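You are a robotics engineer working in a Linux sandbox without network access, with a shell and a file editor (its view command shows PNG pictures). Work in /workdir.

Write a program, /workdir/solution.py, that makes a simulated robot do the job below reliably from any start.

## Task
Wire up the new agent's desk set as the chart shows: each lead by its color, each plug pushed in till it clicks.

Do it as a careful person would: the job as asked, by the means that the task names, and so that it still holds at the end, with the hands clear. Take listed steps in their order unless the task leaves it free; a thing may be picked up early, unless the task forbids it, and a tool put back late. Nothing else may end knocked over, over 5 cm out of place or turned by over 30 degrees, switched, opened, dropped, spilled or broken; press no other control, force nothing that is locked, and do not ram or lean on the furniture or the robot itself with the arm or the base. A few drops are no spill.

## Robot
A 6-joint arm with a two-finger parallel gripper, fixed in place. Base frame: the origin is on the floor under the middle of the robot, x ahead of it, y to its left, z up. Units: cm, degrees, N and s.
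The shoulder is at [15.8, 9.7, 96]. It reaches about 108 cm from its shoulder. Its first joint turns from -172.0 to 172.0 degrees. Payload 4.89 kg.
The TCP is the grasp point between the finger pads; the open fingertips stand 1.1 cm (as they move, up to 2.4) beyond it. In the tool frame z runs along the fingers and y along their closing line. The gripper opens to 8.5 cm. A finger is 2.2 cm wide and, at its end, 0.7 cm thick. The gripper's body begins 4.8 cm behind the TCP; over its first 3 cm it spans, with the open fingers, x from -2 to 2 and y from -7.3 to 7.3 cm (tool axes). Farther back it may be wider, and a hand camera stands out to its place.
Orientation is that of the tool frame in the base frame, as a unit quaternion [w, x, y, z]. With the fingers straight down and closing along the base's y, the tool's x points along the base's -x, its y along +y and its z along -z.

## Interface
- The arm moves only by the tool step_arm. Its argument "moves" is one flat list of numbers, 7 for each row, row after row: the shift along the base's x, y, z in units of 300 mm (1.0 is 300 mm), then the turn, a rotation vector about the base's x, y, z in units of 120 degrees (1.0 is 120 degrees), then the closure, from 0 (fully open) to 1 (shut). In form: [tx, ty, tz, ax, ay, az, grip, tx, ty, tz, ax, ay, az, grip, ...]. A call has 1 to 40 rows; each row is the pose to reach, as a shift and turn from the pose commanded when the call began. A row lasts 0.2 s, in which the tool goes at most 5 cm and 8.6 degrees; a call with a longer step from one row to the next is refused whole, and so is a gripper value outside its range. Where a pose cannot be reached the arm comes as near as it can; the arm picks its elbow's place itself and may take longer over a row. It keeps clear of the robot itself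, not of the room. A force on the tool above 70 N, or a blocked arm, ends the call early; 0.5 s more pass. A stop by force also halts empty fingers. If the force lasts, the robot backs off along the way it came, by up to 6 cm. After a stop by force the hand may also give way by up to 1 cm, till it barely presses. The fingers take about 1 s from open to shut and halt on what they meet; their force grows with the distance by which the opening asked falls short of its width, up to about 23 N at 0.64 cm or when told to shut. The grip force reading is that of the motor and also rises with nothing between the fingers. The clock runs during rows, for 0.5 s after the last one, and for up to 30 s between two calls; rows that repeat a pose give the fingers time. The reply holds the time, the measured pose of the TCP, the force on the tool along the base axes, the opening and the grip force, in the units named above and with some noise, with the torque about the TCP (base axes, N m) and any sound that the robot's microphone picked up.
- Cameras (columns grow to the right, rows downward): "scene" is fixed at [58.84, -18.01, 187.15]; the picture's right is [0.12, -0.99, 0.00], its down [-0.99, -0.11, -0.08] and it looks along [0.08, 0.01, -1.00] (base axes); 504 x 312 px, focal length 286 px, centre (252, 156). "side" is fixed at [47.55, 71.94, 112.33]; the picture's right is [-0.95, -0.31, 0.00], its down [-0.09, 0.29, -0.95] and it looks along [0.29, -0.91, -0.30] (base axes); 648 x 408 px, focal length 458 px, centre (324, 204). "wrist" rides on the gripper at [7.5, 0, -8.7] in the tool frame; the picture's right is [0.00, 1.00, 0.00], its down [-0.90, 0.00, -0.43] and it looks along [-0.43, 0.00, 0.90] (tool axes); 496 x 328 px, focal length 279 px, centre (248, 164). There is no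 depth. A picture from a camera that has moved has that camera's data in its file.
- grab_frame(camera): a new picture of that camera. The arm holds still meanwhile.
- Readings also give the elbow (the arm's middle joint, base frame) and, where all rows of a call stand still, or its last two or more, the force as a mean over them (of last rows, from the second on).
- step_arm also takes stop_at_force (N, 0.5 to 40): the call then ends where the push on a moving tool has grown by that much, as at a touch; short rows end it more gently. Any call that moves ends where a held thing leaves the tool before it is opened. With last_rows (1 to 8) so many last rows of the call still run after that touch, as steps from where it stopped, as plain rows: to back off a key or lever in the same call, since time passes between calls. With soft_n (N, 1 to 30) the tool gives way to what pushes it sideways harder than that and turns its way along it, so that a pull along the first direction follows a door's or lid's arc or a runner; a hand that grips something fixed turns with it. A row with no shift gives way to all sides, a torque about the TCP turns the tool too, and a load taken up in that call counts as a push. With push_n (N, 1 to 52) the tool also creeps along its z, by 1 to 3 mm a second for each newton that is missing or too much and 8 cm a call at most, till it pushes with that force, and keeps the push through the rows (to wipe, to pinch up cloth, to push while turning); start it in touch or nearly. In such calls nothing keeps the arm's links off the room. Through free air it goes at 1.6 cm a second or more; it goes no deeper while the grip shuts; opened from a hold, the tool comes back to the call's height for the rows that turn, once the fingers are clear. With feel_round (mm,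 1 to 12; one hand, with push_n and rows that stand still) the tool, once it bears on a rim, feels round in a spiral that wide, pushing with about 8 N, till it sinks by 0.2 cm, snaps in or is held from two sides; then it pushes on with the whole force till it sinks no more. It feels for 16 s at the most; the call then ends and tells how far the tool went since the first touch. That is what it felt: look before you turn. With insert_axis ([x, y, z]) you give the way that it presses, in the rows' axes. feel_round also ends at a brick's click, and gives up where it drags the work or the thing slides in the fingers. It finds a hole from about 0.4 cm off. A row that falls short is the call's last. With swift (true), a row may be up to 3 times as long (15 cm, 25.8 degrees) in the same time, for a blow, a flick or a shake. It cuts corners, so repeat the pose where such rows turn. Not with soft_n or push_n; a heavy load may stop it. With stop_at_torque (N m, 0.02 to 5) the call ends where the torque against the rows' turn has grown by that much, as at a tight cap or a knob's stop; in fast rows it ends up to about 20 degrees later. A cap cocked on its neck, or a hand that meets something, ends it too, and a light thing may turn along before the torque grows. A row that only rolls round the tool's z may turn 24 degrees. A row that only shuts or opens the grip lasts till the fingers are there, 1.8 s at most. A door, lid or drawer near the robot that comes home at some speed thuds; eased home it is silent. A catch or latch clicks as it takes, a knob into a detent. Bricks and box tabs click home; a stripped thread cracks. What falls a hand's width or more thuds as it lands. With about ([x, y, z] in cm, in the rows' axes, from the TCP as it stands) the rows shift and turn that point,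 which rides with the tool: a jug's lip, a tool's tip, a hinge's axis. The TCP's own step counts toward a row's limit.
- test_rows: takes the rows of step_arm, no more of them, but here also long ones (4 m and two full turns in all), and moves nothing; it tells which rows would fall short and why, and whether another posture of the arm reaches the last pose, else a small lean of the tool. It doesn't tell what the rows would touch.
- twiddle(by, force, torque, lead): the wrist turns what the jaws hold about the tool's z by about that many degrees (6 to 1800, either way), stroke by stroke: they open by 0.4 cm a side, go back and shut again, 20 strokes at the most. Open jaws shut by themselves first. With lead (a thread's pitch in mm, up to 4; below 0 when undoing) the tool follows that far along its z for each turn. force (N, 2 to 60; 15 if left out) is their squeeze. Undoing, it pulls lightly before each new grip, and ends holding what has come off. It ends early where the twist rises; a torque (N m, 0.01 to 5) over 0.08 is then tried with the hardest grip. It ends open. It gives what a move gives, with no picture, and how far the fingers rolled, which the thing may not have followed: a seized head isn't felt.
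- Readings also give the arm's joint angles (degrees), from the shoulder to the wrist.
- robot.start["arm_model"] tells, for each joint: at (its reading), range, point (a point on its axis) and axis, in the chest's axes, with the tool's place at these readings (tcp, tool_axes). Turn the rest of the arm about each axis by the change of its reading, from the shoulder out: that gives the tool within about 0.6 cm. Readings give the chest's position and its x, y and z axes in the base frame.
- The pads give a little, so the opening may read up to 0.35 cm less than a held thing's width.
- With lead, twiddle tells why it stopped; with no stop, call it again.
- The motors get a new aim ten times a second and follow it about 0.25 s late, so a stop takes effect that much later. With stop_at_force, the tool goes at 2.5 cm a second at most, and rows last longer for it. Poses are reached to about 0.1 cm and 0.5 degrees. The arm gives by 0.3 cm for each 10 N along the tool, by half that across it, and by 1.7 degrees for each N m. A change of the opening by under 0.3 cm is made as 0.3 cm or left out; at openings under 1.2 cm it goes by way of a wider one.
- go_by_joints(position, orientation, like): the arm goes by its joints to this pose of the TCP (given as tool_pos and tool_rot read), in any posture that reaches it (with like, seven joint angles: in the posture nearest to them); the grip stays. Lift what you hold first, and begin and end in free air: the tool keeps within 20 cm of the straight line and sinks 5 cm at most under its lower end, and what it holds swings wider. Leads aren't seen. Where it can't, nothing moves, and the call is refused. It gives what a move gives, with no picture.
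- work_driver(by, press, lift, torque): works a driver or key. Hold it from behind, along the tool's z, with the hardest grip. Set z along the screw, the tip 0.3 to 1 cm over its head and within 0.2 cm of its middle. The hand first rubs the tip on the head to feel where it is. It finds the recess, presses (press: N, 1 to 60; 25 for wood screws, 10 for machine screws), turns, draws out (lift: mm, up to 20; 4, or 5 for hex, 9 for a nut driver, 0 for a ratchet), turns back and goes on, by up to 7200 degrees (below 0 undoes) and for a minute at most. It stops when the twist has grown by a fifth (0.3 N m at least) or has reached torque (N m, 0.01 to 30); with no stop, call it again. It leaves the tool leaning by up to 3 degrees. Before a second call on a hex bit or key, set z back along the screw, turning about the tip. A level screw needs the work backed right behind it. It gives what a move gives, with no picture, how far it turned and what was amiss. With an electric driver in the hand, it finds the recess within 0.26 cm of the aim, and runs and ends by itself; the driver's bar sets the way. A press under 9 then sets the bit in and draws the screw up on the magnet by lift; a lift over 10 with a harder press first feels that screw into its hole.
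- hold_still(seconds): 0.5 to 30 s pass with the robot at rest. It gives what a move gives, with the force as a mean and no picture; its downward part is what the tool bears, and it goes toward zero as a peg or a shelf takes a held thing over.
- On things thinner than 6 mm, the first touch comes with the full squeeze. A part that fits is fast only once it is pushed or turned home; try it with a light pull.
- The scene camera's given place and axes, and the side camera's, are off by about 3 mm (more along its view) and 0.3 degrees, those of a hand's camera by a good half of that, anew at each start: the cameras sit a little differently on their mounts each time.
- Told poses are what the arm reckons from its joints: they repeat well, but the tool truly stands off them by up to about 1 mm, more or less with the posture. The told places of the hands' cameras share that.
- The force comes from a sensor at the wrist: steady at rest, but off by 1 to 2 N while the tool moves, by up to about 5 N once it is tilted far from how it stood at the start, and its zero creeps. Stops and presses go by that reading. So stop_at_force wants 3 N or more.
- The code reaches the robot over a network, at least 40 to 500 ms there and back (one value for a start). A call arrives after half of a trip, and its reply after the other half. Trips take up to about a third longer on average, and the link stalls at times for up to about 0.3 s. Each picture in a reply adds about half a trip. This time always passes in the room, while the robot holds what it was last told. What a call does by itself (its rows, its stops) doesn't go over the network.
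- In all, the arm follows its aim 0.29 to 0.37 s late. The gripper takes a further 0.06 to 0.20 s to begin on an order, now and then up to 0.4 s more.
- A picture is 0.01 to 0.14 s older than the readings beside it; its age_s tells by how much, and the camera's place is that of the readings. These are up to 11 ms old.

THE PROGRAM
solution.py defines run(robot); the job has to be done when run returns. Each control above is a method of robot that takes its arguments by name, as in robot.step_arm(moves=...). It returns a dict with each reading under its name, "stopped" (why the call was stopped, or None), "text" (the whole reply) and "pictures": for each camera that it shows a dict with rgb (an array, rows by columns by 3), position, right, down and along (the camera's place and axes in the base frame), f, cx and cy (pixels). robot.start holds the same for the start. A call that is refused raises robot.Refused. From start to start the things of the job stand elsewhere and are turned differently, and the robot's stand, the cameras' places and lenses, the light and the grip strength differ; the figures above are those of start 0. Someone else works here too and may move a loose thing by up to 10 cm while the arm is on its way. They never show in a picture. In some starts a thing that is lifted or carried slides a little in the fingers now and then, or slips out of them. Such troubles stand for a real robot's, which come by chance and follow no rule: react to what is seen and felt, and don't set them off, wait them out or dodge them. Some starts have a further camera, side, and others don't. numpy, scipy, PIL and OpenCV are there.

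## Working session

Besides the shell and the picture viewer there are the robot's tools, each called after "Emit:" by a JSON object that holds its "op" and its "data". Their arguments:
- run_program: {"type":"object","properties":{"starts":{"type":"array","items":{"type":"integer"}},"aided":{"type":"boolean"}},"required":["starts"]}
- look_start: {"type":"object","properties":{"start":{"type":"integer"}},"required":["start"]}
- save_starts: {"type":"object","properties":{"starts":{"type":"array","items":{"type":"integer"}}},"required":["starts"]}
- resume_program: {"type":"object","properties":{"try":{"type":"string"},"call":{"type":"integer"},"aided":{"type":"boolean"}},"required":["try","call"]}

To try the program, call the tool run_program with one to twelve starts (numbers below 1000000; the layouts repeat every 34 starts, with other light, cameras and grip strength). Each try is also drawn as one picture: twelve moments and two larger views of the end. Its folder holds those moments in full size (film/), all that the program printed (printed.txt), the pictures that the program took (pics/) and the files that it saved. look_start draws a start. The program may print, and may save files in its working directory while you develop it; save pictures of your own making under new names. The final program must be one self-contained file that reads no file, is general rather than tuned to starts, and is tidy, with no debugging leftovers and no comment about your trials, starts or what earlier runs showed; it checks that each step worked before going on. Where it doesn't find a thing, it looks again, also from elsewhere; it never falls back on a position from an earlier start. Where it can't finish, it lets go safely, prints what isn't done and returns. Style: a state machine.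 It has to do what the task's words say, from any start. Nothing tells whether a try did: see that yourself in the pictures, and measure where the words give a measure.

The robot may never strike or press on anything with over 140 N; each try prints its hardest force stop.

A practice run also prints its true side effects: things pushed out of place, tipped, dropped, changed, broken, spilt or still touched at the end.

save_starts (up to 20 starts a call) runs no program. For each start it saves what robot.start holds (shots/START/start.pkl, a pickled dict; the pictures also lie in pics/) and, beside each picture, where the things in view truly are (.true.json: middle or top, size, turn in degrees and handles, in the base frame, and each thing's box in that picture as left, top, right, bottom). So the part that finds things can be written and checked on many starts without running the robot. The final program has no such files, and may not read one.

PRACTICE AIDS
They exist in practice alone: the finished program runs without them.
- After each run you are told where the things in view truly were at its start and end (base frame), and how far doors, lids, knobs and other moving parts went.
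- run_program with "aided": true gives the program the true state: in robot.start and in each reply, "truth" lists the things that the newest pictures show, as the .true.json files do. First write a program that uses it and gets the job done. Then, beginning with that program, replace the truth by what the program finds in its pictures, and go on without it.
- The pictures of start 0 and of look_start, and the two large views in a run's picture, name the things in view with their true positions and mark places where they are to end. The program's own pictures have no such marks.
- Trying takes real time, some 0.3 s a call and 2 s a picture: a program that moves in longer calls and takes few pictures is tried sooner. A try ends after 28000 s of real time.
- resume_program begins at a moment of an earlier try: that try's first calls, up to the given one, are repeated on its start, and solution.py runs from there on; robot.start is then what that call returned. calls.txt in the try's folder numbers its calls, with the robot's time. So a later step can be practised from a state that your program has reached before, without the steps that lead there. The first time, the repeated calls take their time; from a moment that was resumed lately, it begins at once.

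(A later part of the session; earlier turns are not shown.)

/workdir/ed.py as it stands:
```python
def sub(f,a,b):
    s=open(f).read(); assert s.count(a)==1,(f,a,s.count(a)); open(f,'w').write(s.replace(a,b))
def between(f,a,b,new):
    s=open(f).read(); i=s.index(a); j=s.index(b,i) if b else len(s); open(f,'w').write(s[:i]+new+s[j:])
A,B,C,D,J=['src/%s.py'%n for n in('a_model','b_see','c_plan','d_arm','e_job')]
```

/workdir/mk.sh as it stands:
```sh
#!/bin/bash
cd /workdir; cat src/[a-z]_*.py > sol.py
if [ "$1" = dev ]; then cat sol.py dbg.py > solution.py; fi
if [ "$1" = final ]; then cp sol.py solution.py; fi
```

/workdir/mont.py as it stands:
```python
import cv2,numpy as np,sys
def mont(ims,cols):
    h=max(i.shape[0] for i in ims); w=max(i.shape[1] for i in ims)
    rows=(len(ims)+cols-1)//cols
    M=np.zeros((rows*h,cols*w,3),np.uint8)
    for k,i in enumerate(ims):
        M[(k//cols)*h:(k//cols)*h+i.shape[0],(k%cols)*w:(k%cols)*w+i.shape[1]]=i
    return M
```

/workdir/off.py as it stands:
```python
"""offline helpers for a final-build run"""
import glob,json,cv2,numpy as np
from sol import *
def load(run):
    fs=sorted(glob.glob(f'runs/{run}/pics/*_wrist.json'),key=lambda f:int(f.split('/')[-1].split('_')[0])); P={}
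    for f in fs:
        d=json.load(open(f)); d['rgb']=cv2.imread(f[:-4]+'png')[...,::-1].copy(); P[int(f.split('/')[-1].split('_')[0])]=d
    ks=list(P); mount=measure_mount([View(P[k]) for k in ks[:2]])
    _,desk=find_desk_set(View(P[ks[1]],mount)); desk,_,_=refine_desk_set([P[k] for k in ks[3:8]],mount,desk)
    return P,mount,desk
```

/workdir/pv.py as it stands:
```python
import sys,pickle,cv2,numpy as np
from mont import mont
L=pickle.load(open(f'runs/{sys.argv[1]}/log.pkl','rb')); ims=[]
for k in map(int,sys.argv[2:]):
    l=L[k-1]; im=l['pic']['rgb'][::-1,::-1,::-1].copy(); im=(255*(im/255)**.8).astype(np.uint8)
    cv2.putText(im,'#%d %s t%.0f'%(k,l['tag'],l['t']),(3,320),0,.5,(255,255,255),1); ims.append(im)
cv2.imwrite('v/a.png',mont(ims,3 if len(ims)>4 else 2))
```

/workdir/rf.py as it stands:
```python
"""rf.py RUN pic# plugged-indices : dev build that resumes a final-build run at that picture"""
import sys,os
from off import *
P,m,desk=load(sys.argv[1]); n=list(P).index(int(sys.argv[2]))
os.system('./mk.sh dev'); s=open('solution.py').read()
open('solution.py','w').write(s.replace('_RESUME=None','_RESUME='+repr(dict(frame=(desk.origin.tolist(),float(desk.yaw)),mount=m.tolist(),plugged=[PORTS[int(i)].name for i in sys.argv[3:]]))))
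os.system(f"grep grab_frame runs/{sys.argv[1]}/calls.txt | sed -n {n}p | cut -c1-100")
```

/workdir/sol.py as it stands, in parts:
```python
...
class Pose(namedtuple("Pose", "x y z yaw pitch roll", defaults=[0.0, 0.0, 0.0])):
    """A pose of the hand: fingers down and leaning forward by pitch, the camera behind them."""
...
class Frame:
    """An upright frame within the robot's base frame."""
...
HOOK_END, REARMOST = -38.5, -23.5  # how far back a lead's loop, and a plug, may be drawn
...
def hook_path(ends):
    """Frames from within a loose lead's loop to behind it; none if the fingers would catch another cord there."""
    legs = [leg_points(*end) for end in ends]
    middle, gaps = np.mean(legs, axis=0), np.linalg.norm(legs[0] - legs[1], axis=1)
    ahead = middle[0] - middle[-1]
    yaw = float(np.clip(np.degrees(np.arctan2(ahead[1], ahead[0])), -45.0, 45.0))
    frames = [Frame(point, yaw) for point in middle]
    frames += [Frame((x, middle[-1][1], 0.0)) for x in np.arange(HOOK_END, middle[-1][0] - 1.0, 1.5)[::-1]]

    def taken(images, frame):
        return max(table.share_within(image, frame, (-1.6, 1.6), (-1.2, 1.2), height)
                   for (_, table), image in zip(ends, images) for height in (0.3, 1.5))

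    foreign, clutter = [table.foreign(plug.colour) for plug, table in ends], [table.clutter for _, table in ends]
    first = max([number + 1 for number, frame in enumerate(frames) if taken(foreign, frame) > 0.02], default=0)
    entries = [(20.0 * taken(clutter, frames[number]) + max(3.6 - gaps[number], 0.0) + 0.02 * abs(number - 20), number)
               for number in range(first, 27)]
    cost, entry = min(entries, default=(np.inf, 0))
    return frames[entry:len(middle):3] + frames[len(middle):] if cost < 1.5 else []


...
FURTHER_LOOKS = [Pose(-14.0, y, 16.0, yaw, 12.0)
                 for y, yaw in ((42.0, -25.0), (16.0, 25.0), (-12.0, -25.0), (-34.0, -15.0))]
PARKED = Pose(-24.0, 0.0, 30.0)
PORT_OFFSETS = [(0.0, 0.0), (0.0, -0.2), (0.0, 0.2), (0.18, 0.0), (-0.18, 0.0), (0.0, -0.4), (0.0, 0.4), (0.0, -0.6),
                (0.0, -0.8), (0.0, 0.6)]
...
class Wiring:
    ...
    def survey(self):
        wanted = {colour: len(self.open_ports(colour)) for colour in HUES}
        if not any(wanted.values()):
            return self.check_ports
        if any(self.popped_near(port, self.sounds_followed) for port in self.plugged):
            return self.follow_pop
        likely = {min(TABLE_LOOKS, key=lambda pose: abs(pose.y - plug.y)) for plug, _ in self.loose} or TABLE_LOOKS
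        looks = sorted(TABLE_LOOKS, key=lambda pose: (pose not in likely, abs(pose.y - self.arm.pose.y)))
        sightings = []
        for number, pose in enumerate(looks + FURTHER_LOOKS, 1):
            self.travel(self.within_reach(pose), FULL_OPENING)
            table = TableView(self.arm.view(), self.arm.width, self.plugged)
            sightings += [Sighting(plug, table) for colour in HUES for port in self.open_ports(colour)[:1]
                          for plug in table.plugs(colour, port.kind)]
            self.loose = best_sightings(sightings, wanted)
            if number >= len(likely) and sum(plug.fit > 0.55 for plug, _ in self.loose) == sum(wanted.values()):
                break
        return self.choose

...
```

View /workdir/runs/051_start214134/film.png

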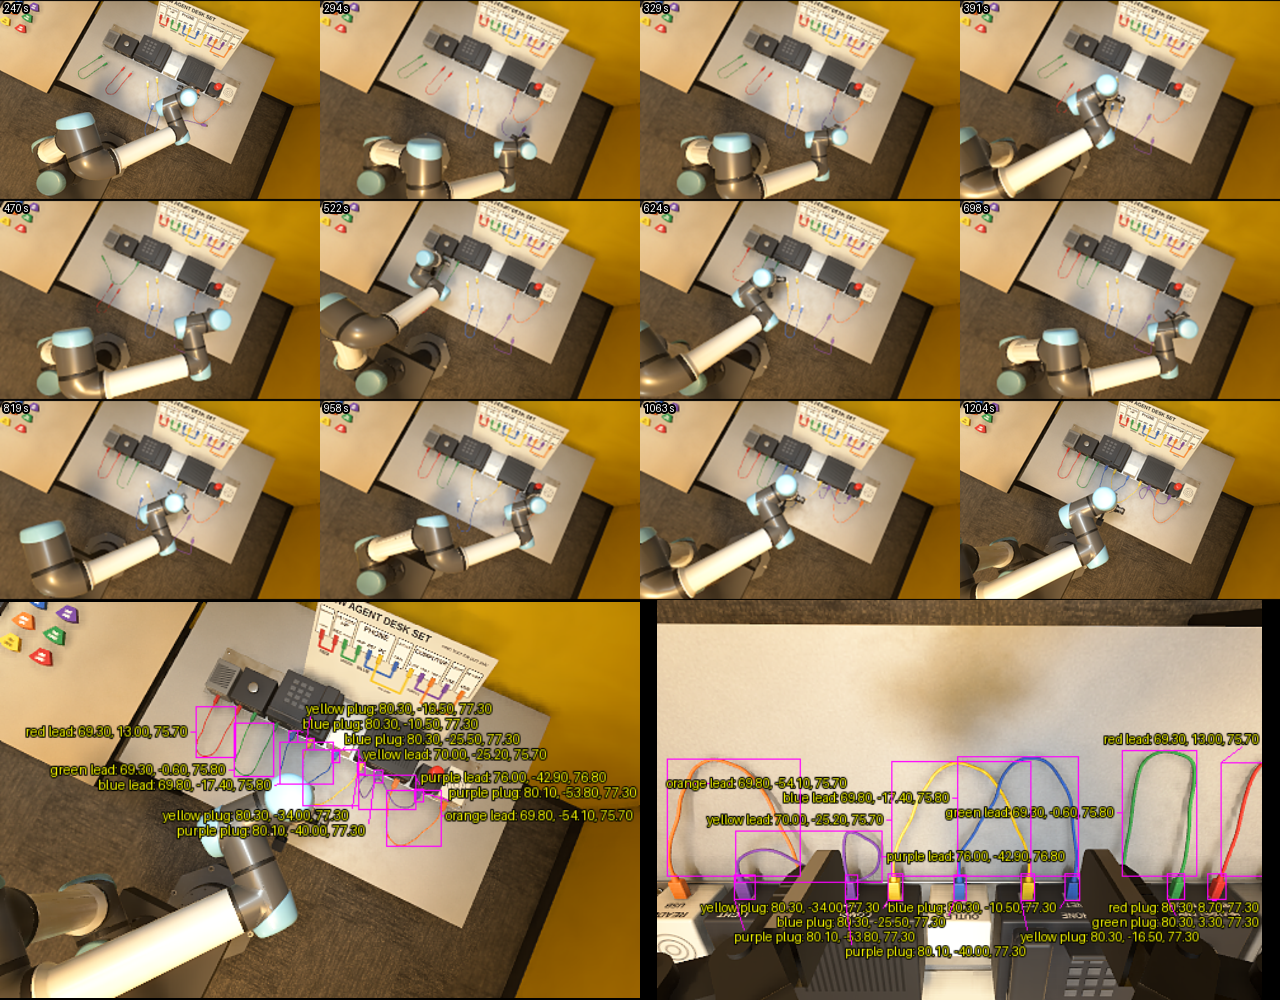

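```bash
cd /workdir && grep -E " survey " runs/051_start214134/printed.txt | grep -o "^[0-9]* #[0-9]*\|pur([^)]*)" | tr '\n' ' ' | cut -c1-900; python pv.py 051_start214134 6 7 8 13 96 101; grep -n "MAP_X\b.*=\|TABLE_FRONT.*=" src/*.py
```

```text
300 #0 320 #6 pur(-20.7 -34.1 -9 f0.84) pur(-6.2 -21.5 4 f0.78) 363 #13 pur(-17.8 -22.6 -2 f0.83) 411 #20 pur(-17.7 -22.7 -4 f0.82) 486 #30 pur(-17.8 -22.6 -2 f0.83) 559 #40 pur(-17.8 -22.6 -2 f0.84) 630 #50 pur(-17.8 -22.7 -3 f0.82) 698 #60 pur(-17.8 -22.6 -1 f0.82) 757 #69 pur(-17.9 -22.6 -2 f0.82) 822 #79 pur(-17.8 -22.6 -2 f0.82) 883 #89 pur(-17.7 -22.8 -5 f0.82) 921 #96 pur(-17.8 -22.6 -2 f0.84) 969 #101 pur(-27.0 -31.7 -63 f0.83) 1018 #105 1063 #109 1100 #112 1142 #115 1164 #119 1185 #122 
src/a_model.py:35:TABLE_FRONT, TABLE_RIGHT, TABLE_LEFT = -32.0, -55.0, 59.0
src/b_see.py:188:MAP_X, MAP_Y = np.arange(TABLE_FRONT - 2.0, 0.0, CELL), np.arange(TABLE_RIGHT, TABLE_LEFT, CELL)
```

View /workdir/v/a.png

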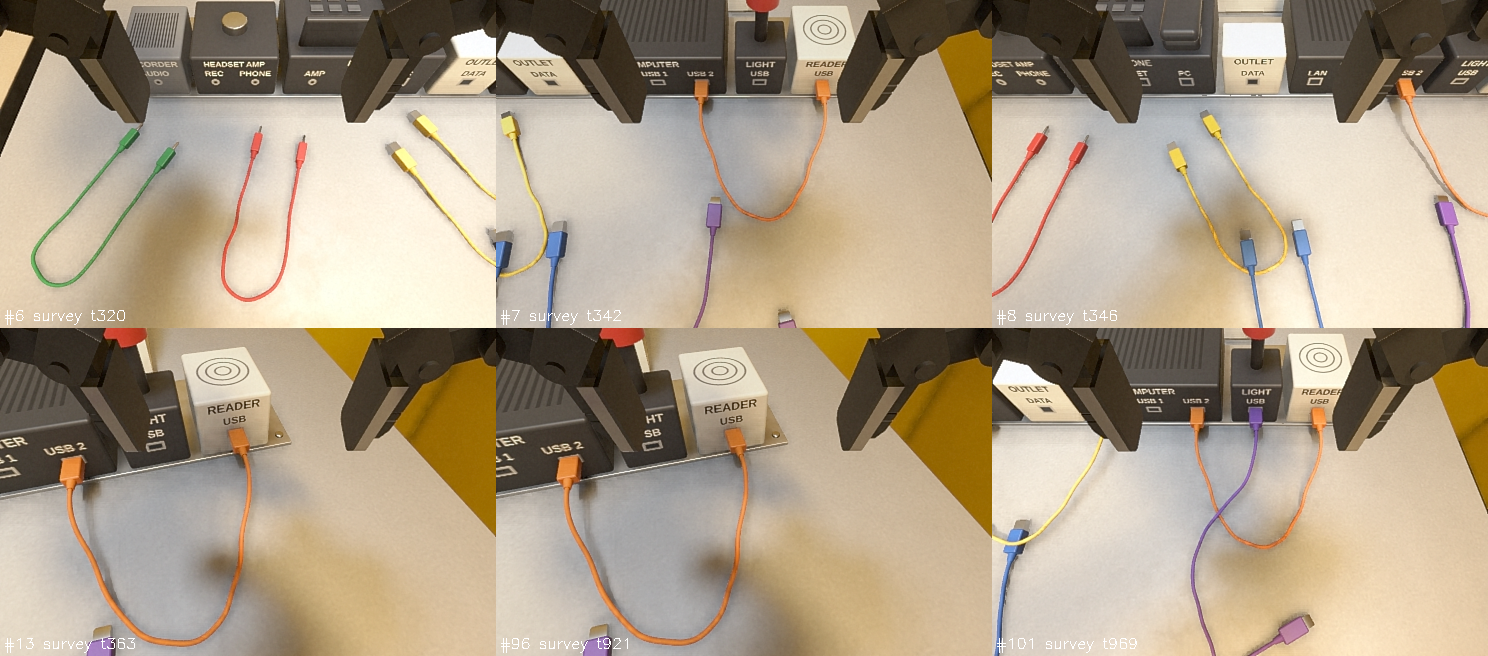

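```bash
cd /workdir && cat > /tmp/e.py <<'EOF'
from ed import *
sub(C,'''    frames += [Frame((x, middle[-1][1], 0.0)) for x in np.arange(HOOK_END, middle[-1][0] - 1.0, 1.5)[::-1]]
''','''    end = HOOK_END + max(abs(ends[0].plug.x - ends[1].plug.x) - 5.0, 0.0) / 2  # keeps the rear plug off the edge
    frames += [Frame((x, middle[-1][1], 0.0)) for x in np.arange(end, middle[-1][0] - 1.0, 1.5)[::-1]]
''')
sub(J,'''                 for y, yaw in ((42.0, -25.0), (16.0, 25.0), (-12.0, -25.0), (-34.0, -15.0))]
''','''                 for y, yaw in ((42.0, -25.0), (16.0, 25.0), (-12.0, -25.0), (-34.0, -15.0))]
EDGE_LOOKS = [Pose(-29.0, y, 24.0) for y in (-26.0, 2.0, 30.0)]
''')
sub(J,'''enumerate(looks + FURTHER_LOOKS, 1)''','''enumerate(looks + FURTHER_LOOKS + EDGE_LOOKS, 1)''')
EOF
python /tmp/e.py && python rf.py 042_start214134 223 9 11; awk '$2>=338 && $2<=344' runs/051_start214134/calls.txt | cut -c1-100
```

```text
189 300.0 s grab_frame
222 338.5 s step_arm
223 339.9 s step_arm
224 340.1 s test_rows
225 342.5 s step_arm
226 342.6 s grab_frame
227 343.6 s test_rows
```

Emit:
{"op": "resume_program", "data": {"try": "051_start214134", "call": 223}}

```text
start 214134: the program ran to its end; ended at 1013 s after 413 calls; force stops 0; side effects: none; picture: runs/052_start214134/film.png
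truly, at the start (base frame, cm): red lead middle [62.1, 2.9, 74.3]; red plug middle [73.7, 3.1, 74.5], turned -104.0 degrees; red plug middle [72.3, -2.7, 74.5], turned -104.0 degrees; green lead middle [63.2, 22.9, 74.3]; green plug middle [74.4, 20.0, 74.5], turned -119.0 degrees; green plug middle [71.5, 14.8, 74.5], turned -119.0 degrees; blue lead middle [54.9, -29.0, 74.3]; blue plug middle [65.1, -23.6, 74.7], turned -77.0 degrees; blue plug middle [66.5, -29.4, 74.6], turned -77.0 degrees; yellow lead middle [65.6, -23.9, 74.3]; yellow plug middle [72.9, -14.9, 74.6], turned -54.0 degrees; yellow plug middle [76.4, -19.7, 74.6], turned -54.0 degrees; purple lead middle [55.4, -58.6, 74.3]; purple plug middle [63.3, -50.5, 74.5], turned -60.0 degrees; purple plug middle [66.3, -55.7, 74.5], turned -60.0 degrees; orange lead middle [60.4, -36.9, 74.3]
truly, at the end (base frame, cm): red lead middle [69.4, 13.6, 75.7]; red plug middle [80.3, 16.5, 77.3], turned -90.0 degrees; red plug middle [80.3, 8.7, 77.3], turned -90.0 degrees; green lead middle [69.3, -0.3, 75.7]; green plug middle [80.3, 3.3, 77.3], turned -90.0 degrees; blue lead middle [69.8, -17.4, 75.8]; blue plug middle [80.3, -10.5, 77.3], turned -90.0 degrees; blue plug middle [80.3, -25.5, 77.3], turned -90.0 degrees; yellow lead middle [70.0, -25.3, 75.7]; yellow plug middle [80.3, -16.5, 77.3], turned -89.0 degrees; yellow plug middle [80.3, -34.0, 77.3], turned -90.0 degrees; purple lead middle [70.0, -47.2, 75.9]; purple plug middle [80.1, -40.0, 77.3], turned -90.0 degrees; purple plug middle [80.1, -53.8, 77.3], turned -90.0 degrees; orange lead middle [69.8, -54.2, 75.7]; orange plug middle [80.1, -46.0, 77.3], turned -90.0 degrees
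                                                                                                                                                                                                                                                                                                                                                                                                                                                                                                                                                                                                                                                                                                                                                                                                                                                                                                                                                                                                                                                                                                                                                                                                                                                                                                                                                                                                                                                                                                                                                                                                                                                                                                                                                                                                                                                                                                                                                                                                                                                                                                                                                                                                                                                                                                                                                                                                                                                
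SUMMARY t=1013 plugged 12 {'make_room': 3, 'inspect': 12, 'grasp': 12, 'draw_out': 2, 'carry': 10, 'find_hole': 10, 'regrip': 1, 'lay_down': 2} []
```

```bash
cd /workdir && grep -E " survey " runs/052_start214134/printed.txt | grep -o "^[0-9]* #[0-9]*\|pur([^)]*)" | tr '\n' ' ' | cut -c1-900; grep -E "lay_down|choose|FAILED|regrip|surely" runs/052_start214134/printed.txt | cut -c1-110; python pv.py 052_start214134 8 9 10 11
```

```text
367 #8 pur(-17.8 -22.6 -2 f0.87) pur(-30.0 -30.6 13 f0.59) 419 #14 pur(-27.2 -29.5 -71 f0.89) 471 #19 496 #21 561 #26 609 #31 660 #36 708 #40 744 #43 787 #47 827 #51 844 #52 862 #53 906 #57 942 #60 984 #63 
367 #8 choose [0.6s] pur(-17.8 -22.6 -2 f0.87) -> computer USB 1 then inspect
419 #14 choose [0.6s] pur(-27.2 -29.5 -71 f0.89) -> light USB then inspect
471 #19 choose [0.5s] gre(-10.3 40.4 -28 f0.82) -> phone AMP then make_room
496 #21 choose [0.5s] gre(-10.3 40.4 -29 f0.82) -> phone AMP then inspect
The plug in the phone AMP port is not surely home; pressing it again.
548 #24 regrip [0.0s] 
561 #26 choose [0.4s] gre(-7.4 43.6 53 f0.81) -> headset amp PHONE then inspect
609 #31 choose [0.3s] red(-20.9 30.2 -6 f0.92) -> recorder AUDIO then inspect
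660 #36 choose [0.3s] red(-22.0 24.5 -19 f0.88) -> headset amp REC then inspect
708 #40 choose [0.2s] blu(-22.2 0.8 10 f0.86) -> phone NET then inspect
741 #42 lay_down [0.4s] 
744 #43 choose [0.2s] yel(-5.6 5.5 26 f0.86) -> computer LAN then inspect
787 #47 choose [0.2s] yel(-10.6 9.2 44 f0.86) -> phone PC then inspect
827 #51 choose [0.1s] blu(-20.9 8.9 10 f0.84) -> phone NET then make_room
844 #52 choose [0.1s] blu(-20.9 8.9 11 f0.84) -> phone NET then make_room
862 #53 choose [0.1s] blu(-24.3 9.2 24 f0.78) -> phone NET then inspect
906 #57 choose [0.1s] blu(-16.4 -0.1 -1 f0.76) -> outlet DATA then inspect
940 #59 lay_down [0.6s] 
942 #60 choose [0.1s] blu(-20.8 3.9 -47 f0.83) -> outlet DATA then inspect
SUMMARY t=1013 plugged 12 {'make_room': 3, 'inspect': 12, 'grasp': 12, 'draw_out': 2, 'carry': 10, 'find_hole'
```

View /workdir/v/a.png

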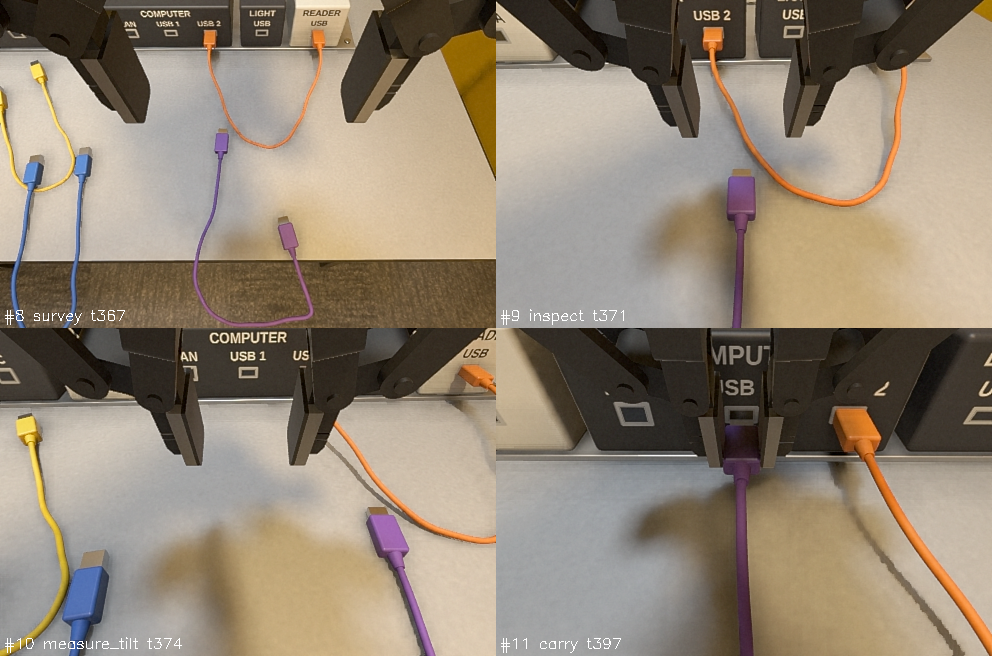

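```bash
cd /workdir && ./mk.sh final && awk 'length>120' solution.py | wc -l; grep -nE "_LOG|pickle|open\(|truth" solution.py; python -c "import solution" && python -m pyflakes solution.py 2>&1 | head; rm -rf src_053; cp -r src src_053; cp solution.py final_053.py; for s in 448855 120076 238878 468073 322691 132326 606491 885839 352899 114188 613327 107012; do ls -d runs/*start$s 2>/dev/null; echo -n "$((s%34)) "; done
```

```text
0
python3.13: No module named pyflakes
21 22 28 29 31 32 33 3 13 16 1 14 
```

Emit:
{"op": "run_program", "data": {"starts": [448855,120076,238878,468073,322691,132326,606491,885839,352899,114188,613327,107012]}}

```text
start 448855: the program ran to its end; ended at 1068 s after 595 calls; force stops 0; side effects: none; picture: runs/053_start448855/film.png
truly, at the start (base frame, cm): red lead middle [61.6, 1.3, 74.4]; red plug middle [73.7, 3.8, 74.5], turned -92.0 degrees; red plug middle [71.9, -2.0, 74.5], turned -91.0 degrees; green lead middle [50.8, 8.8, 74.3]; green plug middle [62.4, 8.7, 74.5], turned -105.0 degrees; green plug middle [60.8, 3.0, 74.6], turned -108.0 degrees; blue lead middle [62.0, -19.8, 74.3]; blue plug middle [73.3, -22.5, 74.6], turned -119.0 degrees; blue plug middle [70.4, -27.8, 74.6], turned -119.0 degrees; yellow lead middle [57.1, -4.9, 74.4]; yellow plug middle [67.8, -5.8, 74.7], turned -115.0 degrees; yellow plug middle [67.3, -11.7, 74.6], turned -112.0 degrees; purple lead middle [60.6, -57.0, 74.3]; purple plug middle [68.1, -48.4, 74.5], turned -56.0 degrees; purple plug middle [71.4, -53.3, 74.5], turned -56.0 degrees; orange lead middle [54.8, -42.5, 74.3]
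truly, at the end (base frame, cm): red lead middle [64.4, 17.8, 75.6]; red plug middle [75.3, 21.5, 77.3], turned -90.0 degrees; red plug middle [75.3, 13.7, 77.3], turned -90.0 degrees; green lead middle [64.3, 4.6, 75.7]; green plug middle [75.4, 8.3, 77.3], turned -90.0 degrees; green plug middle [75.3, 0.5, 77.3], turned -90.0 degrees; blue lead middle [64.7, -13.5, 75.8]; blue plug middle [75.3, -5.5, 77.3], turned -90.0 degrees; blue plug middle [75.3, -20.5, 77.3], turned -90.0 degrees; yellow lead middle [64.9, -19.8, 75.9]; yellow plug middle [75.3, -11.5, 77.3], turned -90.0 degrees; yellow plug middle [75.3, -29.0, 77.3], turned -90.0 degrees; purple lead middle [64.6, -41.9, 75.7]; purple plug middle [75.1, -35.0, 77.3], turned -90.0 degrees; purple plug middle [75.1, -48.8, 77.3], turned -90.0 degrees; orange lead middle [64.8, -49.1, 75.8]
All twelve plugs have clicked home.

start 120076: the program ran to its end; ended at 1107 s after 594 calls; force stops 0; side effects: none; picture: runs/053_start120076/film.png
truly, at the start (base frame, cm): red lead middle [61.8, 0.0, 74.3]; red plug middle [71.5, 6.4, 74.5], turned -72.0 degrees; red plug middle [73.3, 0.7, 74.5], turned -72.0 degrees; green lead middle [49.2, 10.3, 74.3]; green plug middle [60.8, 9.2, 74.5], turned -110.0 degrees; green plug middle [58.7, 3.6, 74.6], turned -110.0 degrees; blue lead middle [54.6, -17.7, 74.5]; blue plug middle [66.0, -19.7, 74.7], turned -115.0 degrees; blue plug middle [63.5, -25.1, 74.6], turned -115.0 degrees; yellow lead middle [58.1, -12.4, 74.3]; yellow plug middle [68.0, -6.5, 74.6], turned -74.0 degrees; yellow plug middle [69.7, -12.3, 74.6], turned -74.0 degrees; purple lead middle [58.7, -57.6, 74.3]; purple plug middle [69.9, -55.9, 74.5],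 turned -97.0 degrees; purple plug middle [69.2, -61.9, 74.5], turned -97.0 degrees; orange lead middle [54.2, -36.2, 74.3]
truly, at the end (base frame, cm): red lead middle [64.3, 17.6, 75.8]; red plug middle [75.3, 21.5, 77.3], turned -90.0 degrees; red plug middle [75.3, 13.7, 77.3], turned -90.0 degrees; green lead middle [64.4, 3.7, 75.8]; green plug middle [75.4, 8.3, 77.3], turned -90.0 degrees; green plug middle [75.3, 0.5, 77.3], turned -90.0 degrees; blue lead middle [64.7, -12.9, 75.8]; blue plug middle [75.3, -5.5, 77.3], turned -90.0 degrees; blue plug middle [75.3, -20.5, 77.3], turned -90.0 degrees; yellow lead middle [65.0, -20.3, 75.7]; yellow plug middle [75.3, -11.5, 77.3], turned -90.0 degrees; yellow plug middle [75.3, -29.0, 77.3], turned -90.0 degrees; purple lead middle [64.6, -41.9, 75.7]; purple plug middle [75.1, -35.0, 77.3], turned -90.0 degrees; purple plug middle [75.1, -48.8, 77.3], turned -90.0 degrees; orange lead middle [64.8, -49.1, 75.9]
All twelve plugs have clicked home.

start 238878: the program ran to its end; ended at 686 s after 417 calls; force stops 0; side effects: none; picture: runs/053_start238878/film.png
truly, at the start (base frame, cm): red lead middle [66.6, 0.5, 74.3]; red plug middle [78.1, -1.1, 74.5], turned -113.0 degrees; red plug middle [75.8, -6.6, 74.5], turned -113.0 degrees; green lead middle [63.6, 23.8, 74.3]; green plug middle [74.4, 19.5, 74.5], turned -127.0 degrees; green plug middle [70.8, 14.7, 74.5], turned -127.0 degrees; blue lead middle [65.8, -27.5, 74.3]; blue plug middle [76.9, -30.7, 74.6], turned -121.0 degrees; blue plug middle [73.8, -35.8, 74.6], turned -121.0 degrees; yellow lead middle [60.3, -15.2, 74.3]; yellow plug middle [71.4, -18.1, 74.6], turned -120.0 degrees; yellow plug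 middle [68.5, -23.3, 74.6], turned -120.0 degrees; purple lead middle [57.4, -65.0, 74.3]; purple plug middle [65.9, -57.4, 74.5], turned -64.0 degrees; purple plug middle [68.6, -62.8, 74.5], turned -64.0 degrees; orange lead middle [51.4, -44.5, 74.2]
truly, at the end (base frame, cm): red lead middle [69.3, 12.5, 75.8]; red plug middle [80.3, 16.5, 77.3], turned -90.0 degrees; red plug middle [80.3, 8.7, 77.3], turned -90.0 degrees; green lead middle [69.3, -0.7, 75.8]; green plug middle [80.3, 3.3, 77.3], turned -90.0 degrees; green plug middle [80.4, -4.5, 77.3], turned -90.0 degrees; blue lead middle [69.7, -18.0, 75.7]; blue plug middle [80.3, -10.5, 77.3], turned -90.0 degrees; blue plug middle [80.3, -25.5, 77.3], turned -90.0 degrees; yellow lead middle [69.9, -25.3, 75.8]; yellow plug middle [80.3, -16.5, 77.3], turned -90.0 degrees; yellow plug middle [80.3, -34.0, 77.3], turned -90.0 degrees; purple lead middle [69.6, -46.9, 75.7]; purple plug middle [80.1, -40.0, 77.3], turned -90.0 degrees; purple plug middle [80.1, -53.8, 77.3], turned -90.0 degrees; orange lead middle [69.8, -54.2, 75.8]
All twelve plugs have clicked home.

start 468073: the program ran to its end; ended at 974 s after 526 calls; force stops 0; side effects: none; picture: runs/053_start468073/film.png
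truly, at the start (base frame, cm): red lead middle [56.7, -6.2, 74.3]; red plug middle [65.5, 1.2, 74.5], turned -65.0 degrees; red plug middle [68.1, -4.2, 74.5], turned -65.0 degrees; green lead middle [55.7, 14.0, 74.3]; green plug middle [67.2, 12.2, 74.5], turned -114.0 degrees; green plug middle [64.8, 6.7, 74.5], turned -114.0 degrees; blue lead middle [44.2, -24.7, 74.3]; blue plug middle [55.0, -20.4, 74.6], turned -82.0 degrees; blue plug middle [55.7, -27.1, 74.6], turned -87.0 degrees; yellow lead middle [57.1, -18.5, 74.3]; yellow plug middle [66.2, -11.3, 74.6], turned -67.0 degrees; yellow plug middle [68.5, -16.8, 74.6], turned -66.0 degrees; purple lead middle [52.4, -44.4, 74.3]; purple plug middle [63.6, -46.3, 74.5], turned -115.0 degrees; purple plug middle [61.1, -51.7, 74.5], turned -115.0 degrees; orange lead middle [55.4, -36.3, 74.3]
truly, at the end (base frame, cm): red lead middle [59.3, 17.7, 75.8]; red plug middle [70.4, 21.5, 77.3], turned -90.0 degrees; red plug middle [70.3, 13.7, 77.3], turned -90.0 degrees; green lead middle [59.6, 2.9, 75.7]; green plug middle [70.3, 8.3, 77.3], turned -90.0 degrees; green plug middle [70.3, 0.5, 77.3], turned -90.0 degrees; blue lead middle [59.7, -13.0, 75.8]; blue plug middle [70.3, -5.5, 77.3], turned -90.0 degrees; blue plug middle [70.3, -20.5, 77.3], turned -90.0 degrees; yellow lead middle [59.9, -20.1, 75.7]; yellow plug middle [70.3, -11.5, 77.3], turned -90.0 degrees; yellow plug middle [70.3, -28.9, 77.3], turned -91.0 degrees; purple lead middle [59.6, -41.8, 75.8]; purple plug middle [70.1, -35.0, 77.3], turned -90.0 degrees; purple plug middle [70.1, -48.8, 77.3], turned -90.0 degrees; orange lead middle [59.8, -49.1, 75.8]
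All twelve plugs have clicked home.

start 322691: the program ran to its end; ended at 797 s after 528 calls; force stops 0; side effects: none; picture: runs/053_start322691/film.png
truly, at the start (base frame, cm): red lead middle [60.4, -8.5, 74.3]; red plug middle [70.5, -2.7, 74.5], turned -75.0 degrees; red plug middle [72.0, -8.5, 74.5], turned -76.0 degrees; green lead middle [47.2, -1.8, 74.3]; green plug middle [57.8, 3.1, 74.5], turned -80.0 degrees; green plug middle [58.8, -2.9, 74.5], turned -80.0 degrees; blue lead middle [51.9, -26.2, 74.3]; blue plug middle [63.3, -24.2, 74.6], turned -95.0 degrees; blue plug middle [62.8, -30.2, 74.6], turned -95.0 degrees; yellow lead middle [60.7, -15.8, 74.5]; yellow plug middle [71.8, -13.3, 74.6], turned -94.0 degrees; yellow plug middle [71.9, -19.6, 74.6], turned -96.0 degrees; purple lead middle [47.8, -60.4, 74.3]; purple plug middle [55.6, -52.1, 74.5], turned -59.0 degrees; purple plug middle [58.7, -57.3, 74.5], turned -59.0 degrees; orange lead middle [56.2, -47.6, 74.3]
truly, at the end (base frame, cm): red lead middle [64.3, 12.6, 75.7]; red plug middle [75.3, 16.5, 77.3], turned -90.0 degrees; red plug middle [75.4, 8.7, 77.3], turned -90.0 degrees; green lead middle [64.3, -0.7, 75.8]; green plug middle [75.3, 3.3, 77.3], turned -90.0 degrees; green plug middle [75.3, -4.5, 77.3], turned -90.0 degrees; blue lead middle [64.7, -17.9, 75.7]; blue plug middle [75.3, -10.5, 77.3], turned -90.0 degrees; blue plug middle [75.3, -25.5, 77.2], turned -90.0 degrees; yellow lead middle [65.0, -25.2, 75.7]; yellow plug middle [75.3, -16.5, 77.3], turned -90.0 degrees; yellow plug middle [75.3, -34.0, 77.3], turned -90.0 degrees; purple lead middle [64.6, -46.9, 75.8]; purple plug middle [75.1, -40.0, 77.3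], turned -90.0 degrees; purple plug middle [75.1, -53.8, 77.3], turned -90.0 degrees; orange lead middle [64.8, -53.8, 75.7]
All twelve plugs have clicked home.

start 132326: the program ran to its end; ended at 961 s after 524 calls; force stops 0; side effects: none; picture: runs/053_start132326/film.png
truly, at the start (base frame, cm): red lead middle [61.1, -0.3, 74.3]; red plug middle [71.7, 4.5, 74.5], turned -80.0 degrees; red plug middle [72.7, -1.4, 74.5], turned -80.0 degrees; green lead middle [61.4, 16.1, 74.3]; green plug middle [72.9, 14.8, 74.5], turned -111.0 degrees; green plug middle [70.7, 9.3, 74.5], turned -111.0 degrees; blue lead middle [60.9, -32.8, 74.5]; blue plug middle [67.6, -23.5, 74.6], turned -51.0 degrees; blue plug middle [71.5, -28.0, 74.6], turned -53.0 degrees; yellow lead middle [56.5, -18.2, 74.3]; yellow plug middle [66.3, -12.2, 74.6], turned -74.0 degrees; yellow plug middle [68.0, -18.0, 74.6], turned -74.0 degrees; purple lead middle [49.0, -52.3, 74.1]; purple plug middle [60.3, -53.1, 74.5], turned -109.0 degrees; purple plug middle [58.3, -58.7, 74.5], turned -109.0 degrees; orange lead middle [61.3, -39.8, 74.3]
truly, at the end (base frame, cm): red lead middle [69.4, 13.4, 75.8]; red plug middle [80.3, 16.5, 77.3], turned -90.0 degrees; red plug middle [80.3, 8.7, 77.3], turned -90.0 degrees; green lead middle [69.3, -0.6, 75.7]; green plug middle [80.3, 3.3, 77.3], turned -90.0 degrees; green plug middle [80.3, -4.5, 77.3], turned -90.0 degrees; blue lead middle [69.7, -18.0, 75.7]; blue plug middle [80.3, -10.5, 77.3], turned -90.0 degrees; blue plug middle [80.3, -25.5, 77.3], turned -90.0 degrees; yellow lead middle [69.9, -25.3, 75.8]; yellow plug middle [80.3, -16.5, 77.3], turned -90.0 degrees; yellow plug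 middle [80.3, -34.0, 77.3], turned -90.0 degrees; purple lead middle [69.6, -46.7, 75.8]; purple plug middle [80.1, -40.0, 77.3], turned -90.0 degrees; purple plug middle [80.1, -53.8, 77.4], turned -90.0 degrees; orange lead middle [69.8, -54.2, 75.7]
The grip on the purple lead did not hold; trying anew.
All twelve plugs have clicked home.

start 606491: the program ran to its end; ended at 1014 s after 538 calls; force stops 0; side effects: none; picture: runs/053_start606491/film.png
truly, at the start (base frame, cm): red lead middle [66.9, -3.7, 74.3]; red plug middle [77.7, 0.7, 74.5], turned -83.0 degrees; red plug middle [78.4, -5.3, 74.5], turned -83.0 degrees; green lead middle [58.9, 13.3, 74.3]; green plug middle [69.7, 17.5, 74.5], turned -83.0 degrees; green plug middle [70.4, 11.6, 74.5], turned -83.0 degrees; blue lead middle [64.8, -26.7, 74.3]; blue plug middle [76.4, -26.5, 74.6], turned -104.0 degrees; blue plug middle [74.9, -32.3, 74.6], turned -104.0 degrees; yellow lead middle [67.1, -14.9, 74.3]; yellow plug middle [78.4, -12.5, 74.6], turned -93.0 degrees; yellow plug middle [78.1, -18.5, 74.6], turned -93.0 degrees; purple lead middle [60.8, -61.4, 74.3]; purple plug middle [69.0, -53.5, 74.5], turned -61.0 degrees; purple plug middle [71.8, -58.8, 74.5], turned -61.0 degrees; orange lead middle [53.8, -31.2, 74.3]
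truly, at the end (base frame, cm): red lead middle [69.3, 17.5, 75.8]; red plug middle [80.4, 21.5, 77.3], turned -90.0 degrees; red plug middle [80.4, 13.7, 77.3], turned -90.0 degrees; green lead middle [69.5, 3.1, 75.7]; green plug middle [80.4, 8.3, 77.3], turned -90.0 degrees; green plug middle [80.3, 0.5, 77.3], turned -90.0 degrees; blue lead middle [69.7, -13.0, 75.7]; blue plug middle [80.3, -5.5, 77.3], turned -90.0 degrees; blue plug middle [80.3, -20.5, 77.3], turned -90.0 degrees; yellow lead middle [69.9, -20.3, 75.8]; yellow plug middle [80.3, -11.6, 77.3], turned -90.0 degrees; yellow plug middle [80.3, -29.0, 77.3], turned -90.0 degrees; purple lead middle [69.6, -41.7, 75.7]; purple plug middle [80.1, -35.1, 77.3], turned -90.0 degrees; purple plug middle [80.1, -48.8, 77.2], turned -90.0 degrees; orange lead middle [69.8, -49.1, 75.7]
The plug in the phone PC port is not surely home; pressing it again.
The plug in the phone PC port is not surely home; pressing it again.
All twelve plugs have clicked home.

start 885839: the program ran to its end; ended at 859 s after 477 calls; force stops 0; side effects: none; picture: runs/053_start885839/film.png
truly, at the start (base frame, cm): red lead middle [59.3, -19.0, 74.3]; red plug middle [70.3, -15.2, 74.5], turned -86.0 degrees; red plug middle [70.7, -21.2, 74.5], turned -86.0 degrees; green lead middle [61.6, 1.0, 74.3]; green plug middle [72.2, 5.5, 74.5], turned -82.0 degrees; green plug middle [73.1, -0.4, 74.5], turned -82.0 degrees; blue lead middle [57.0, -44.5, 74.3]; blue plug middle [66.9, -38.5, 74.6], turned -74.0 degrees; blue plug middle [68.6, -44.2, 74.6], turned -74.0 degrees; yellow lead middle [62.1, -30.4, 74.3]; yellow plug middle [73.5, -28.2, 74.6], turned -94.0 degrees; yellow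 plug middle [73.0, -34.2, 74.6], turned -94.0 degrees; purple lead middle [52.9, -69.7, 74.3]; purple plug middle [60.9, -61.7, 74.5], turned -61.0 degrees; purple plug middle [63.9, -66.9, 74.5], turned -61.0 degrees; orange lead middle [58.1, -53.7, 74.3]
truly, at the end (base frame, cm): red lead middle [69.3, 2.6, 75.8]; red plug middle [80.3, 6.5, 77.3], turned -90.0 degrees; red plug middle [80.3, -1.3, 77.3], turned -90.0 degrees; green lead middle [69.3, -11.1, 75.7]; green plug middle [80.3, -6.7, 77.3], turned -90.0 degrees; green plug middle [80.3, -14.5, 77.3], turned -90.0 degrees; blue lead middle [69.7, -27.9, 75.8]; blue plug middle [80.3, -20.5, 77.3], turned -90.0 degrees; blue plug middle [80.3, -35.5, 77.3], turned -90.0 degrees; yellow lead middle [70.0, -35.3, 75.7]; yellow plug middle [80.3, -26.5, 77.3], turned -90.0 degrees; yellow plug middle [80.3, -44.0, 77.3], turned -90.0 degrees; purple lead middle [69.6, -56.8, 75.8]; purple plug middle [80.1, -50.0, 77.3], turned -90.0 degrees; purple plug middle [80.1, -63.8, 77.3], turned -90.0 degrees; orange lead middle [69.8, -64.1, 75.8]
The plug in the headset amp REC port is not surely home; pressing it again.
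All twelve plugs have clicked home.

start 352899: the program ran to its end; ended at 6110 s after 4270 calls; force stops 1, the hardest at 70 N; side effects: ds blue plug a on the floor; ds blue plug b on the floor; ds purple plug a on the floor; ds purple plug b on the floor; picture: runs/053_start352899/film.png
truly, at the start (base frame, cm): red lead middle [61.4, -1.7, 74.3]; red plug middle [70.8, 4.6, 74.5], turned -70.0 degrees; red plug middle [73.2, -0.9, 74.5], turned -75.0 degrees; green lead middle [66.6, 17.1, 74.3]; green plug middle [75.1, 24.9, 74.5], turned -63.0 degrees; green plug middle [77.9, 19.6, 74.5], turned -62.0 degrees; blue lead middle [64.4, -25.7, 74.5]; blue plug middle [75.6, -22.5, 74.6], turned -90.0 degrees; blue plug middle [75.5, -28.5, 74.6], turned -89.0 degrees; yellow lead middle [67.7, -13.3, 74.3]; yellow plug middle [79.6, -11.6, 74.6], turned -92.0 degrees; yellow plug middle [77.9, -16.5, 74.6], turned -91.0 degrees; purple lead middle [57.1, -45.3, 74.3]; purple plug middle [68.5, -45.5, 74.5], turned -107.0 degrees; purple plug middle [66.7, -51.3, 74.5], turned -107.0 degrees; orange lead middle [61.5, -33.2, 74.4]
truly, at the end (base frame, cm): red lead middle [74.3, 17.7, 75.8]; red plug middle [85.3, 21.5, 77.3], turned -90.0 degrees; red plug middle [85.3, 13.7, 77.3], turned -90.0 degrees; green lead middle [74.3, 4.5, 75.8]; green plug middle [85.4, 8.3, 77.3], turned -90.0 degrees; green plug middle [85.3, 0.5, 77.3], turned -90.0 degrees; blue lead middle [65.3, -17.3, 0.5]; blue plug middle [59.2, -25.2, 0.6], turned 104.0 degrees; blue plug middle [51.2, -12.5, 0.8], turned 64.0 degrees; yellow lead middle [75.8, -18.1, 75.6]; yellow plug middle [85.3, -11.5, 77.3], turned -90.0 degrees; yellow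 plug middle [85.3, -29.0, 77.3], turned -90.0 degrees; purple lead middle [46.9, -16.0, 1.2]; purple plug middle [35.7, -14.9, 0.6], turned -119.0 degrees; purple plug middle [39.8, -23.4, 0.5], turned -45.0 degrees; orange lead middle [76.8, -45.2, 75.8]
ly home; pressing it again.
The blue lead is caught; putting it back.
The blue lead is caught; putting it back.
The blue lead is caught; putting it back.
The grip on the blue lead did not hold; trying anew.
The blue lead is caught; putting it back.
The blue lead is caught; putting it back.
The blue lead is caught; putting it back.
The grip on the blue lead did not hold; trying anew.
The blue lead is caught; putting it back.
The grip on the blue lead did not hold; trying anew.
The blue lead is caught; putting it back.
The blue lead is caught; putting it back.
The grip on the blue lead did not hold; trying anew.
The blue lead is caught; putting it back.
The plug in the computer USB 1 port is not surely home; pressing it again.
The blue lead is caught; putting it back.
The blue lead is caught; putting it back.
The blue lead is caught; putting it back.
The grip on the blue lead did not hold; trying anew.
The blue lead is caught; putting it back.
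The blue lead is caught; putting it back.
The grip on the blue lead did not hold; trying anew.
The blue lead is caught; putting it back.
The blue lead is caught; putting it back.
The blue lead is caught; putting it back.
The blue lead is caught; putting it back.
The grip on the blue lead did not hold; trying anew.
The blue lead is caught; putting it back.
The blue lead is caught; putting it back.
The plug in the computer USB 2 port is not surely home; pressing it again.
The blue lead is caught; putting it back.
The blue lead is caught; putting it back.
The grip on the blue lead did not hold; trying anew.
The grip on the blue lead did not hold; trying anew.
The blue lead is caught; putting it back.
The blue lead is caught; putting it back.
The blue lead is caught; putting it back.
The blue lead is caught; putting it back.
The blue lead is caught; putting it back.
The plug has come out of the computer USB 1 port; looking for it.
The plug has come out of the light USB port; looking for it.
The grip on the purple lead did not hold; trying anew.
The plug in the phone PC port is not surely home; pressing it again.
The plug in the computer LAN port is not surely home; pressing it again.
The plug in the computer USB 2 port is not surely home; pressing it again.
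The plug in the reader USB port is not surely home; pressing it again.
Not done: the phone NET port has no plug in it.
Not done: the outlet DATA port has no plug in it.
Not done: the computer USB 1 port has no plug in it.
Not done: the light USB port has no plug in it.

start 114188: the program ran to its end; ended at 825 s after 551 calls; force stops 0; side effects: none; picture: runs/053_start114188/film.png
truly, at the start (base frame, cm): red lead middle [60.9, 2.1, 74.3]; red plug middle [72.0, 6.2, 74.5], turned -79.0 degrees; red plug middle [72.0, -0.1, 74.5], turned -86.0 degrees; green lead middle [65.3, 11.5, 74.3]; green plug middle [75.8, 16.4, 74.5], turned -80.0 degrees; green plug middle [76.9, 10.5, 74.5], turned -80.0 degrees; blue lead middle [64.8, -18.9, 74.3]; blue plug middle [76.2, -20.9, 74.6], turned -115.0 degrees; blue plug middle [73.6, -26.4, 74.6], turned -115.0 degrees; yellow lead middle [66.7, -8.3, 74.3]; yellow plug middle [78.3, -7.8, 74.6], turned -99.0 degrees; yellow plug middle [76.9, -13.7, 74.6], turned -103.0 degrees; purple lead middle [67.2, -48.7, 74.3]; purple plug middle [78.8, -47.7, 74.5], turned -99.0 degrees; purple plug middle [77.0, -53.6, 74.5], turned -98.0 degrees; orange lead middle [63.9, -44.0, 74.4]
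truly, at the end (base frame, cm): red lead middle [69.3, 17.6, 75.8]; red plug middle [80.3, 21.5, 77.3], turned -90.0 degrees; red plug middle [80.3, 13.7, 77.3], turned -90.0 degrees; green lead middle [69.4, 3.8, 75.7]; green plug middle [80.4, 8.3, 77.3], turned -90.0 degrees; green plug middle [80.3, 0.5, 77.3], turned -90.0 degrees; blue lead middle [69.7, -12.9, 75.8]; blue plug middle [80.3, -5.5, 77.3], turned -90.0 degrees; blue plug middle [80.3, -20.5, 77.3], turned -90.0 degrees; yellow lead middle [70.0, -20.2, 75.7]; yellow plug middle [80.3, -11.5, 77.3], turned -90.0 degrees; yellow plug middle [80.3, -29.0, 77.3], turned -90.0 degrees; purple lead middle [70.1, -44.0, 75.9]; purple plug middle [80.1, -35.0, 77.3], turned -90.0 degrees; purple plug middle [80.1, -48.8, 77.3], turned -90.0 degrees; orange lead middle [69.9, -48.0, 75.9]
The grip on the purple lead did not hold; trying anew.
All twelve plugs have clicked home.

start 613327: the program ran to its end; ended at 983 s after 689 calls; force stops 0; side effects: none; picture: runs/053_start613327/film.png
truly, at the start (base frame, cm): red lead middle [61.9, -6.4, 74.4]; red plug middle [73.1, -3.5, 74.6], turned -88.0 degrees; red plug middle [73.1, -9.4, 74.5], turned -91.0 degrees; green lead middle [62.0, -0.6, 74.4]; green plug middle [71.5, 6.1, 74.5], turned -70.0 degrees; green plug middle [73.6, 0.5, 74.5], turned -71.0 degrees; blue lead middle [49.0, -32.4, 74.4]; blue plug middle [58.4, -25.5, 74.6], turned -70.0 degrees; blue plug middle [60.5, -31.3, 74.8], turned -69.0 degrees; yellow lead middle [55.4, -22.3, 74.3]; yellow plug middle [63.4, -14.2, 74.6], turned -57.0 degrees; yellow plug middle [66.6, -19.2, 74.6], turned -57.0 degrees; purple lead middle [48.2,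 -62.0, 74.3]; purple plug middle [55.6, -53.4, 74.5], turned -56.0 degrees; purple plug middle [59.0, -58.4, 74.5], turned -56.0 degrees; orange lead middle [55.9, -34.3, 74.3]
truly, at the end (base frame, cm): red lead middle [65.5, 9.4, 75.6]; red plug middle [75.3, 16.5, 77.3], turned -90.0 degrees; red plug middle [75.3, 8.7, 77.3], turned -90.0 degrees; green lead middle [65.4, 0.8, 75.9]; green plug middle [75.4, 3.3, 77.3], turned 90.0 degrees; green plug middle [75.3, -4.5, 77.3], turned 90.0 degrees; blue lead middle [64.7, -18.1, 75.7]; blue plug middle [75.3, -10.5, 77.3], turned -90.0 degrees; blue plug middle [75.3, -25.5, 77.3], turned -90.0 degrees; yellow lead middle [65.0, -25.1, 75.7]; yellow plug middle [75.3, -16.5, 77.3], turned -90.0 degrees; yellow plug middle [75.3, -34.0, 77.3], turned -90.0 degrees; purple lead middle [64.6, -46.9, 75.8]; purple plug middle [75.1, -40.0, 77.3], turned -90.0 degrees; purple plug middle [75.1, -53.8, 77.3], turned -90.0 degrees; orange lead middle [64.8, -54.1, 75.7]
The grip on the red lead did not hold; trying anew.
The grip on the red lead did not hold; trying anew.
The plug in the phone NET port is not surely home; pressing it again.
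All twelve plugs have clicked home.

start 107012: the program ran to its end; ended at 1231 s after 810 calls; force stops 0; side effects: none; picture: runs/053_start107012/film.png
truly, at the start (base frame, cm): red lead middle [58.8, -5.8, 74.3]; red plug middle [68.3, 0.9, 74.5], turned -70.0 degrees; red plug middle [70.4, -4.8, 74.5], turned -70.0 degrees; green lead middle [47.1, 12.8, 74.3]; green plug middle [58.5, 10.9, 74.5], turned -115.0 degrees; green plug middle [56.0, 5.4, 74.5], turned -115.0 degrees; blue lead middle [60.3, -19.4, 74.4]; blue plug middle [70.3, -25.1, 74.7], turned -132.0 degrees; blue plug middle [66.5, -29.2, 74.7], turned -132.0 degrees; yellow lead middle [60.9, -21.3, 74.4]; yellow plug middle [69.7, -13.7, 74.7], turned -64.0 degrees; yellow plug middle [72.3, -19.1, 74.6], turned -65.0 degrees; purple lead middle [53.1, -61.6, 74.3]; purple plug middle [60.2, -52.7, 74.5], turned -54.0 degrees; purple plug middle [63.7, -57.5, 74.5], turned -54.0 degrees; orange lead middle [56.8, -48.5, 74.3]
truly, at the end (base frame, cm): red lead middle [64.3, 12.6, 75.8]; red plug middle [75.4, 16.5, 77.3], turned -90.0 degrees; red plug middle [75.4, 8.7, 77.3], turned -90.0 degrees; green lead middle [64.5, -2.1, 75.7]; green plug middle [75.4, 3.3, 77.3], turned -90.0 degrees; green plug middle [75.3, -4.5, 77.3], turned -90.0 degrees; blue lead middle [64.7, -17.7, 76.0]; blue plug middle [75.3, -25.5, 77.3], turned 90.0 degrees; blue plug middle [75.3, -10.5, 77.3], turned 90.0 degrees; yellow lead middle [65.0, -25.3, 75.7]; yellow plug middle [75.3, -16.5, 77.3], turned -90.0 degrees; yellow plug middle [75.3, -34.0, 77.3], turned -90.0 degrees; purple lead middle [64.6, -46.9, 75.7]; purple plug middle [75.1, -40.1, 77.3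], turned -90.0 degrees; purple plug middle [75.1, -53.8, 77.2], turned -90.0 degrees; orange lead middle [64.8, -54.2, 75.7]
The grip on the blue lead did not hold; trying anew.
The grip on the blue lead did not hold; trying anew.
The plug in the headset amp REC port is not surely home; pressing it again.
All twelve plugs have clicked home.
```

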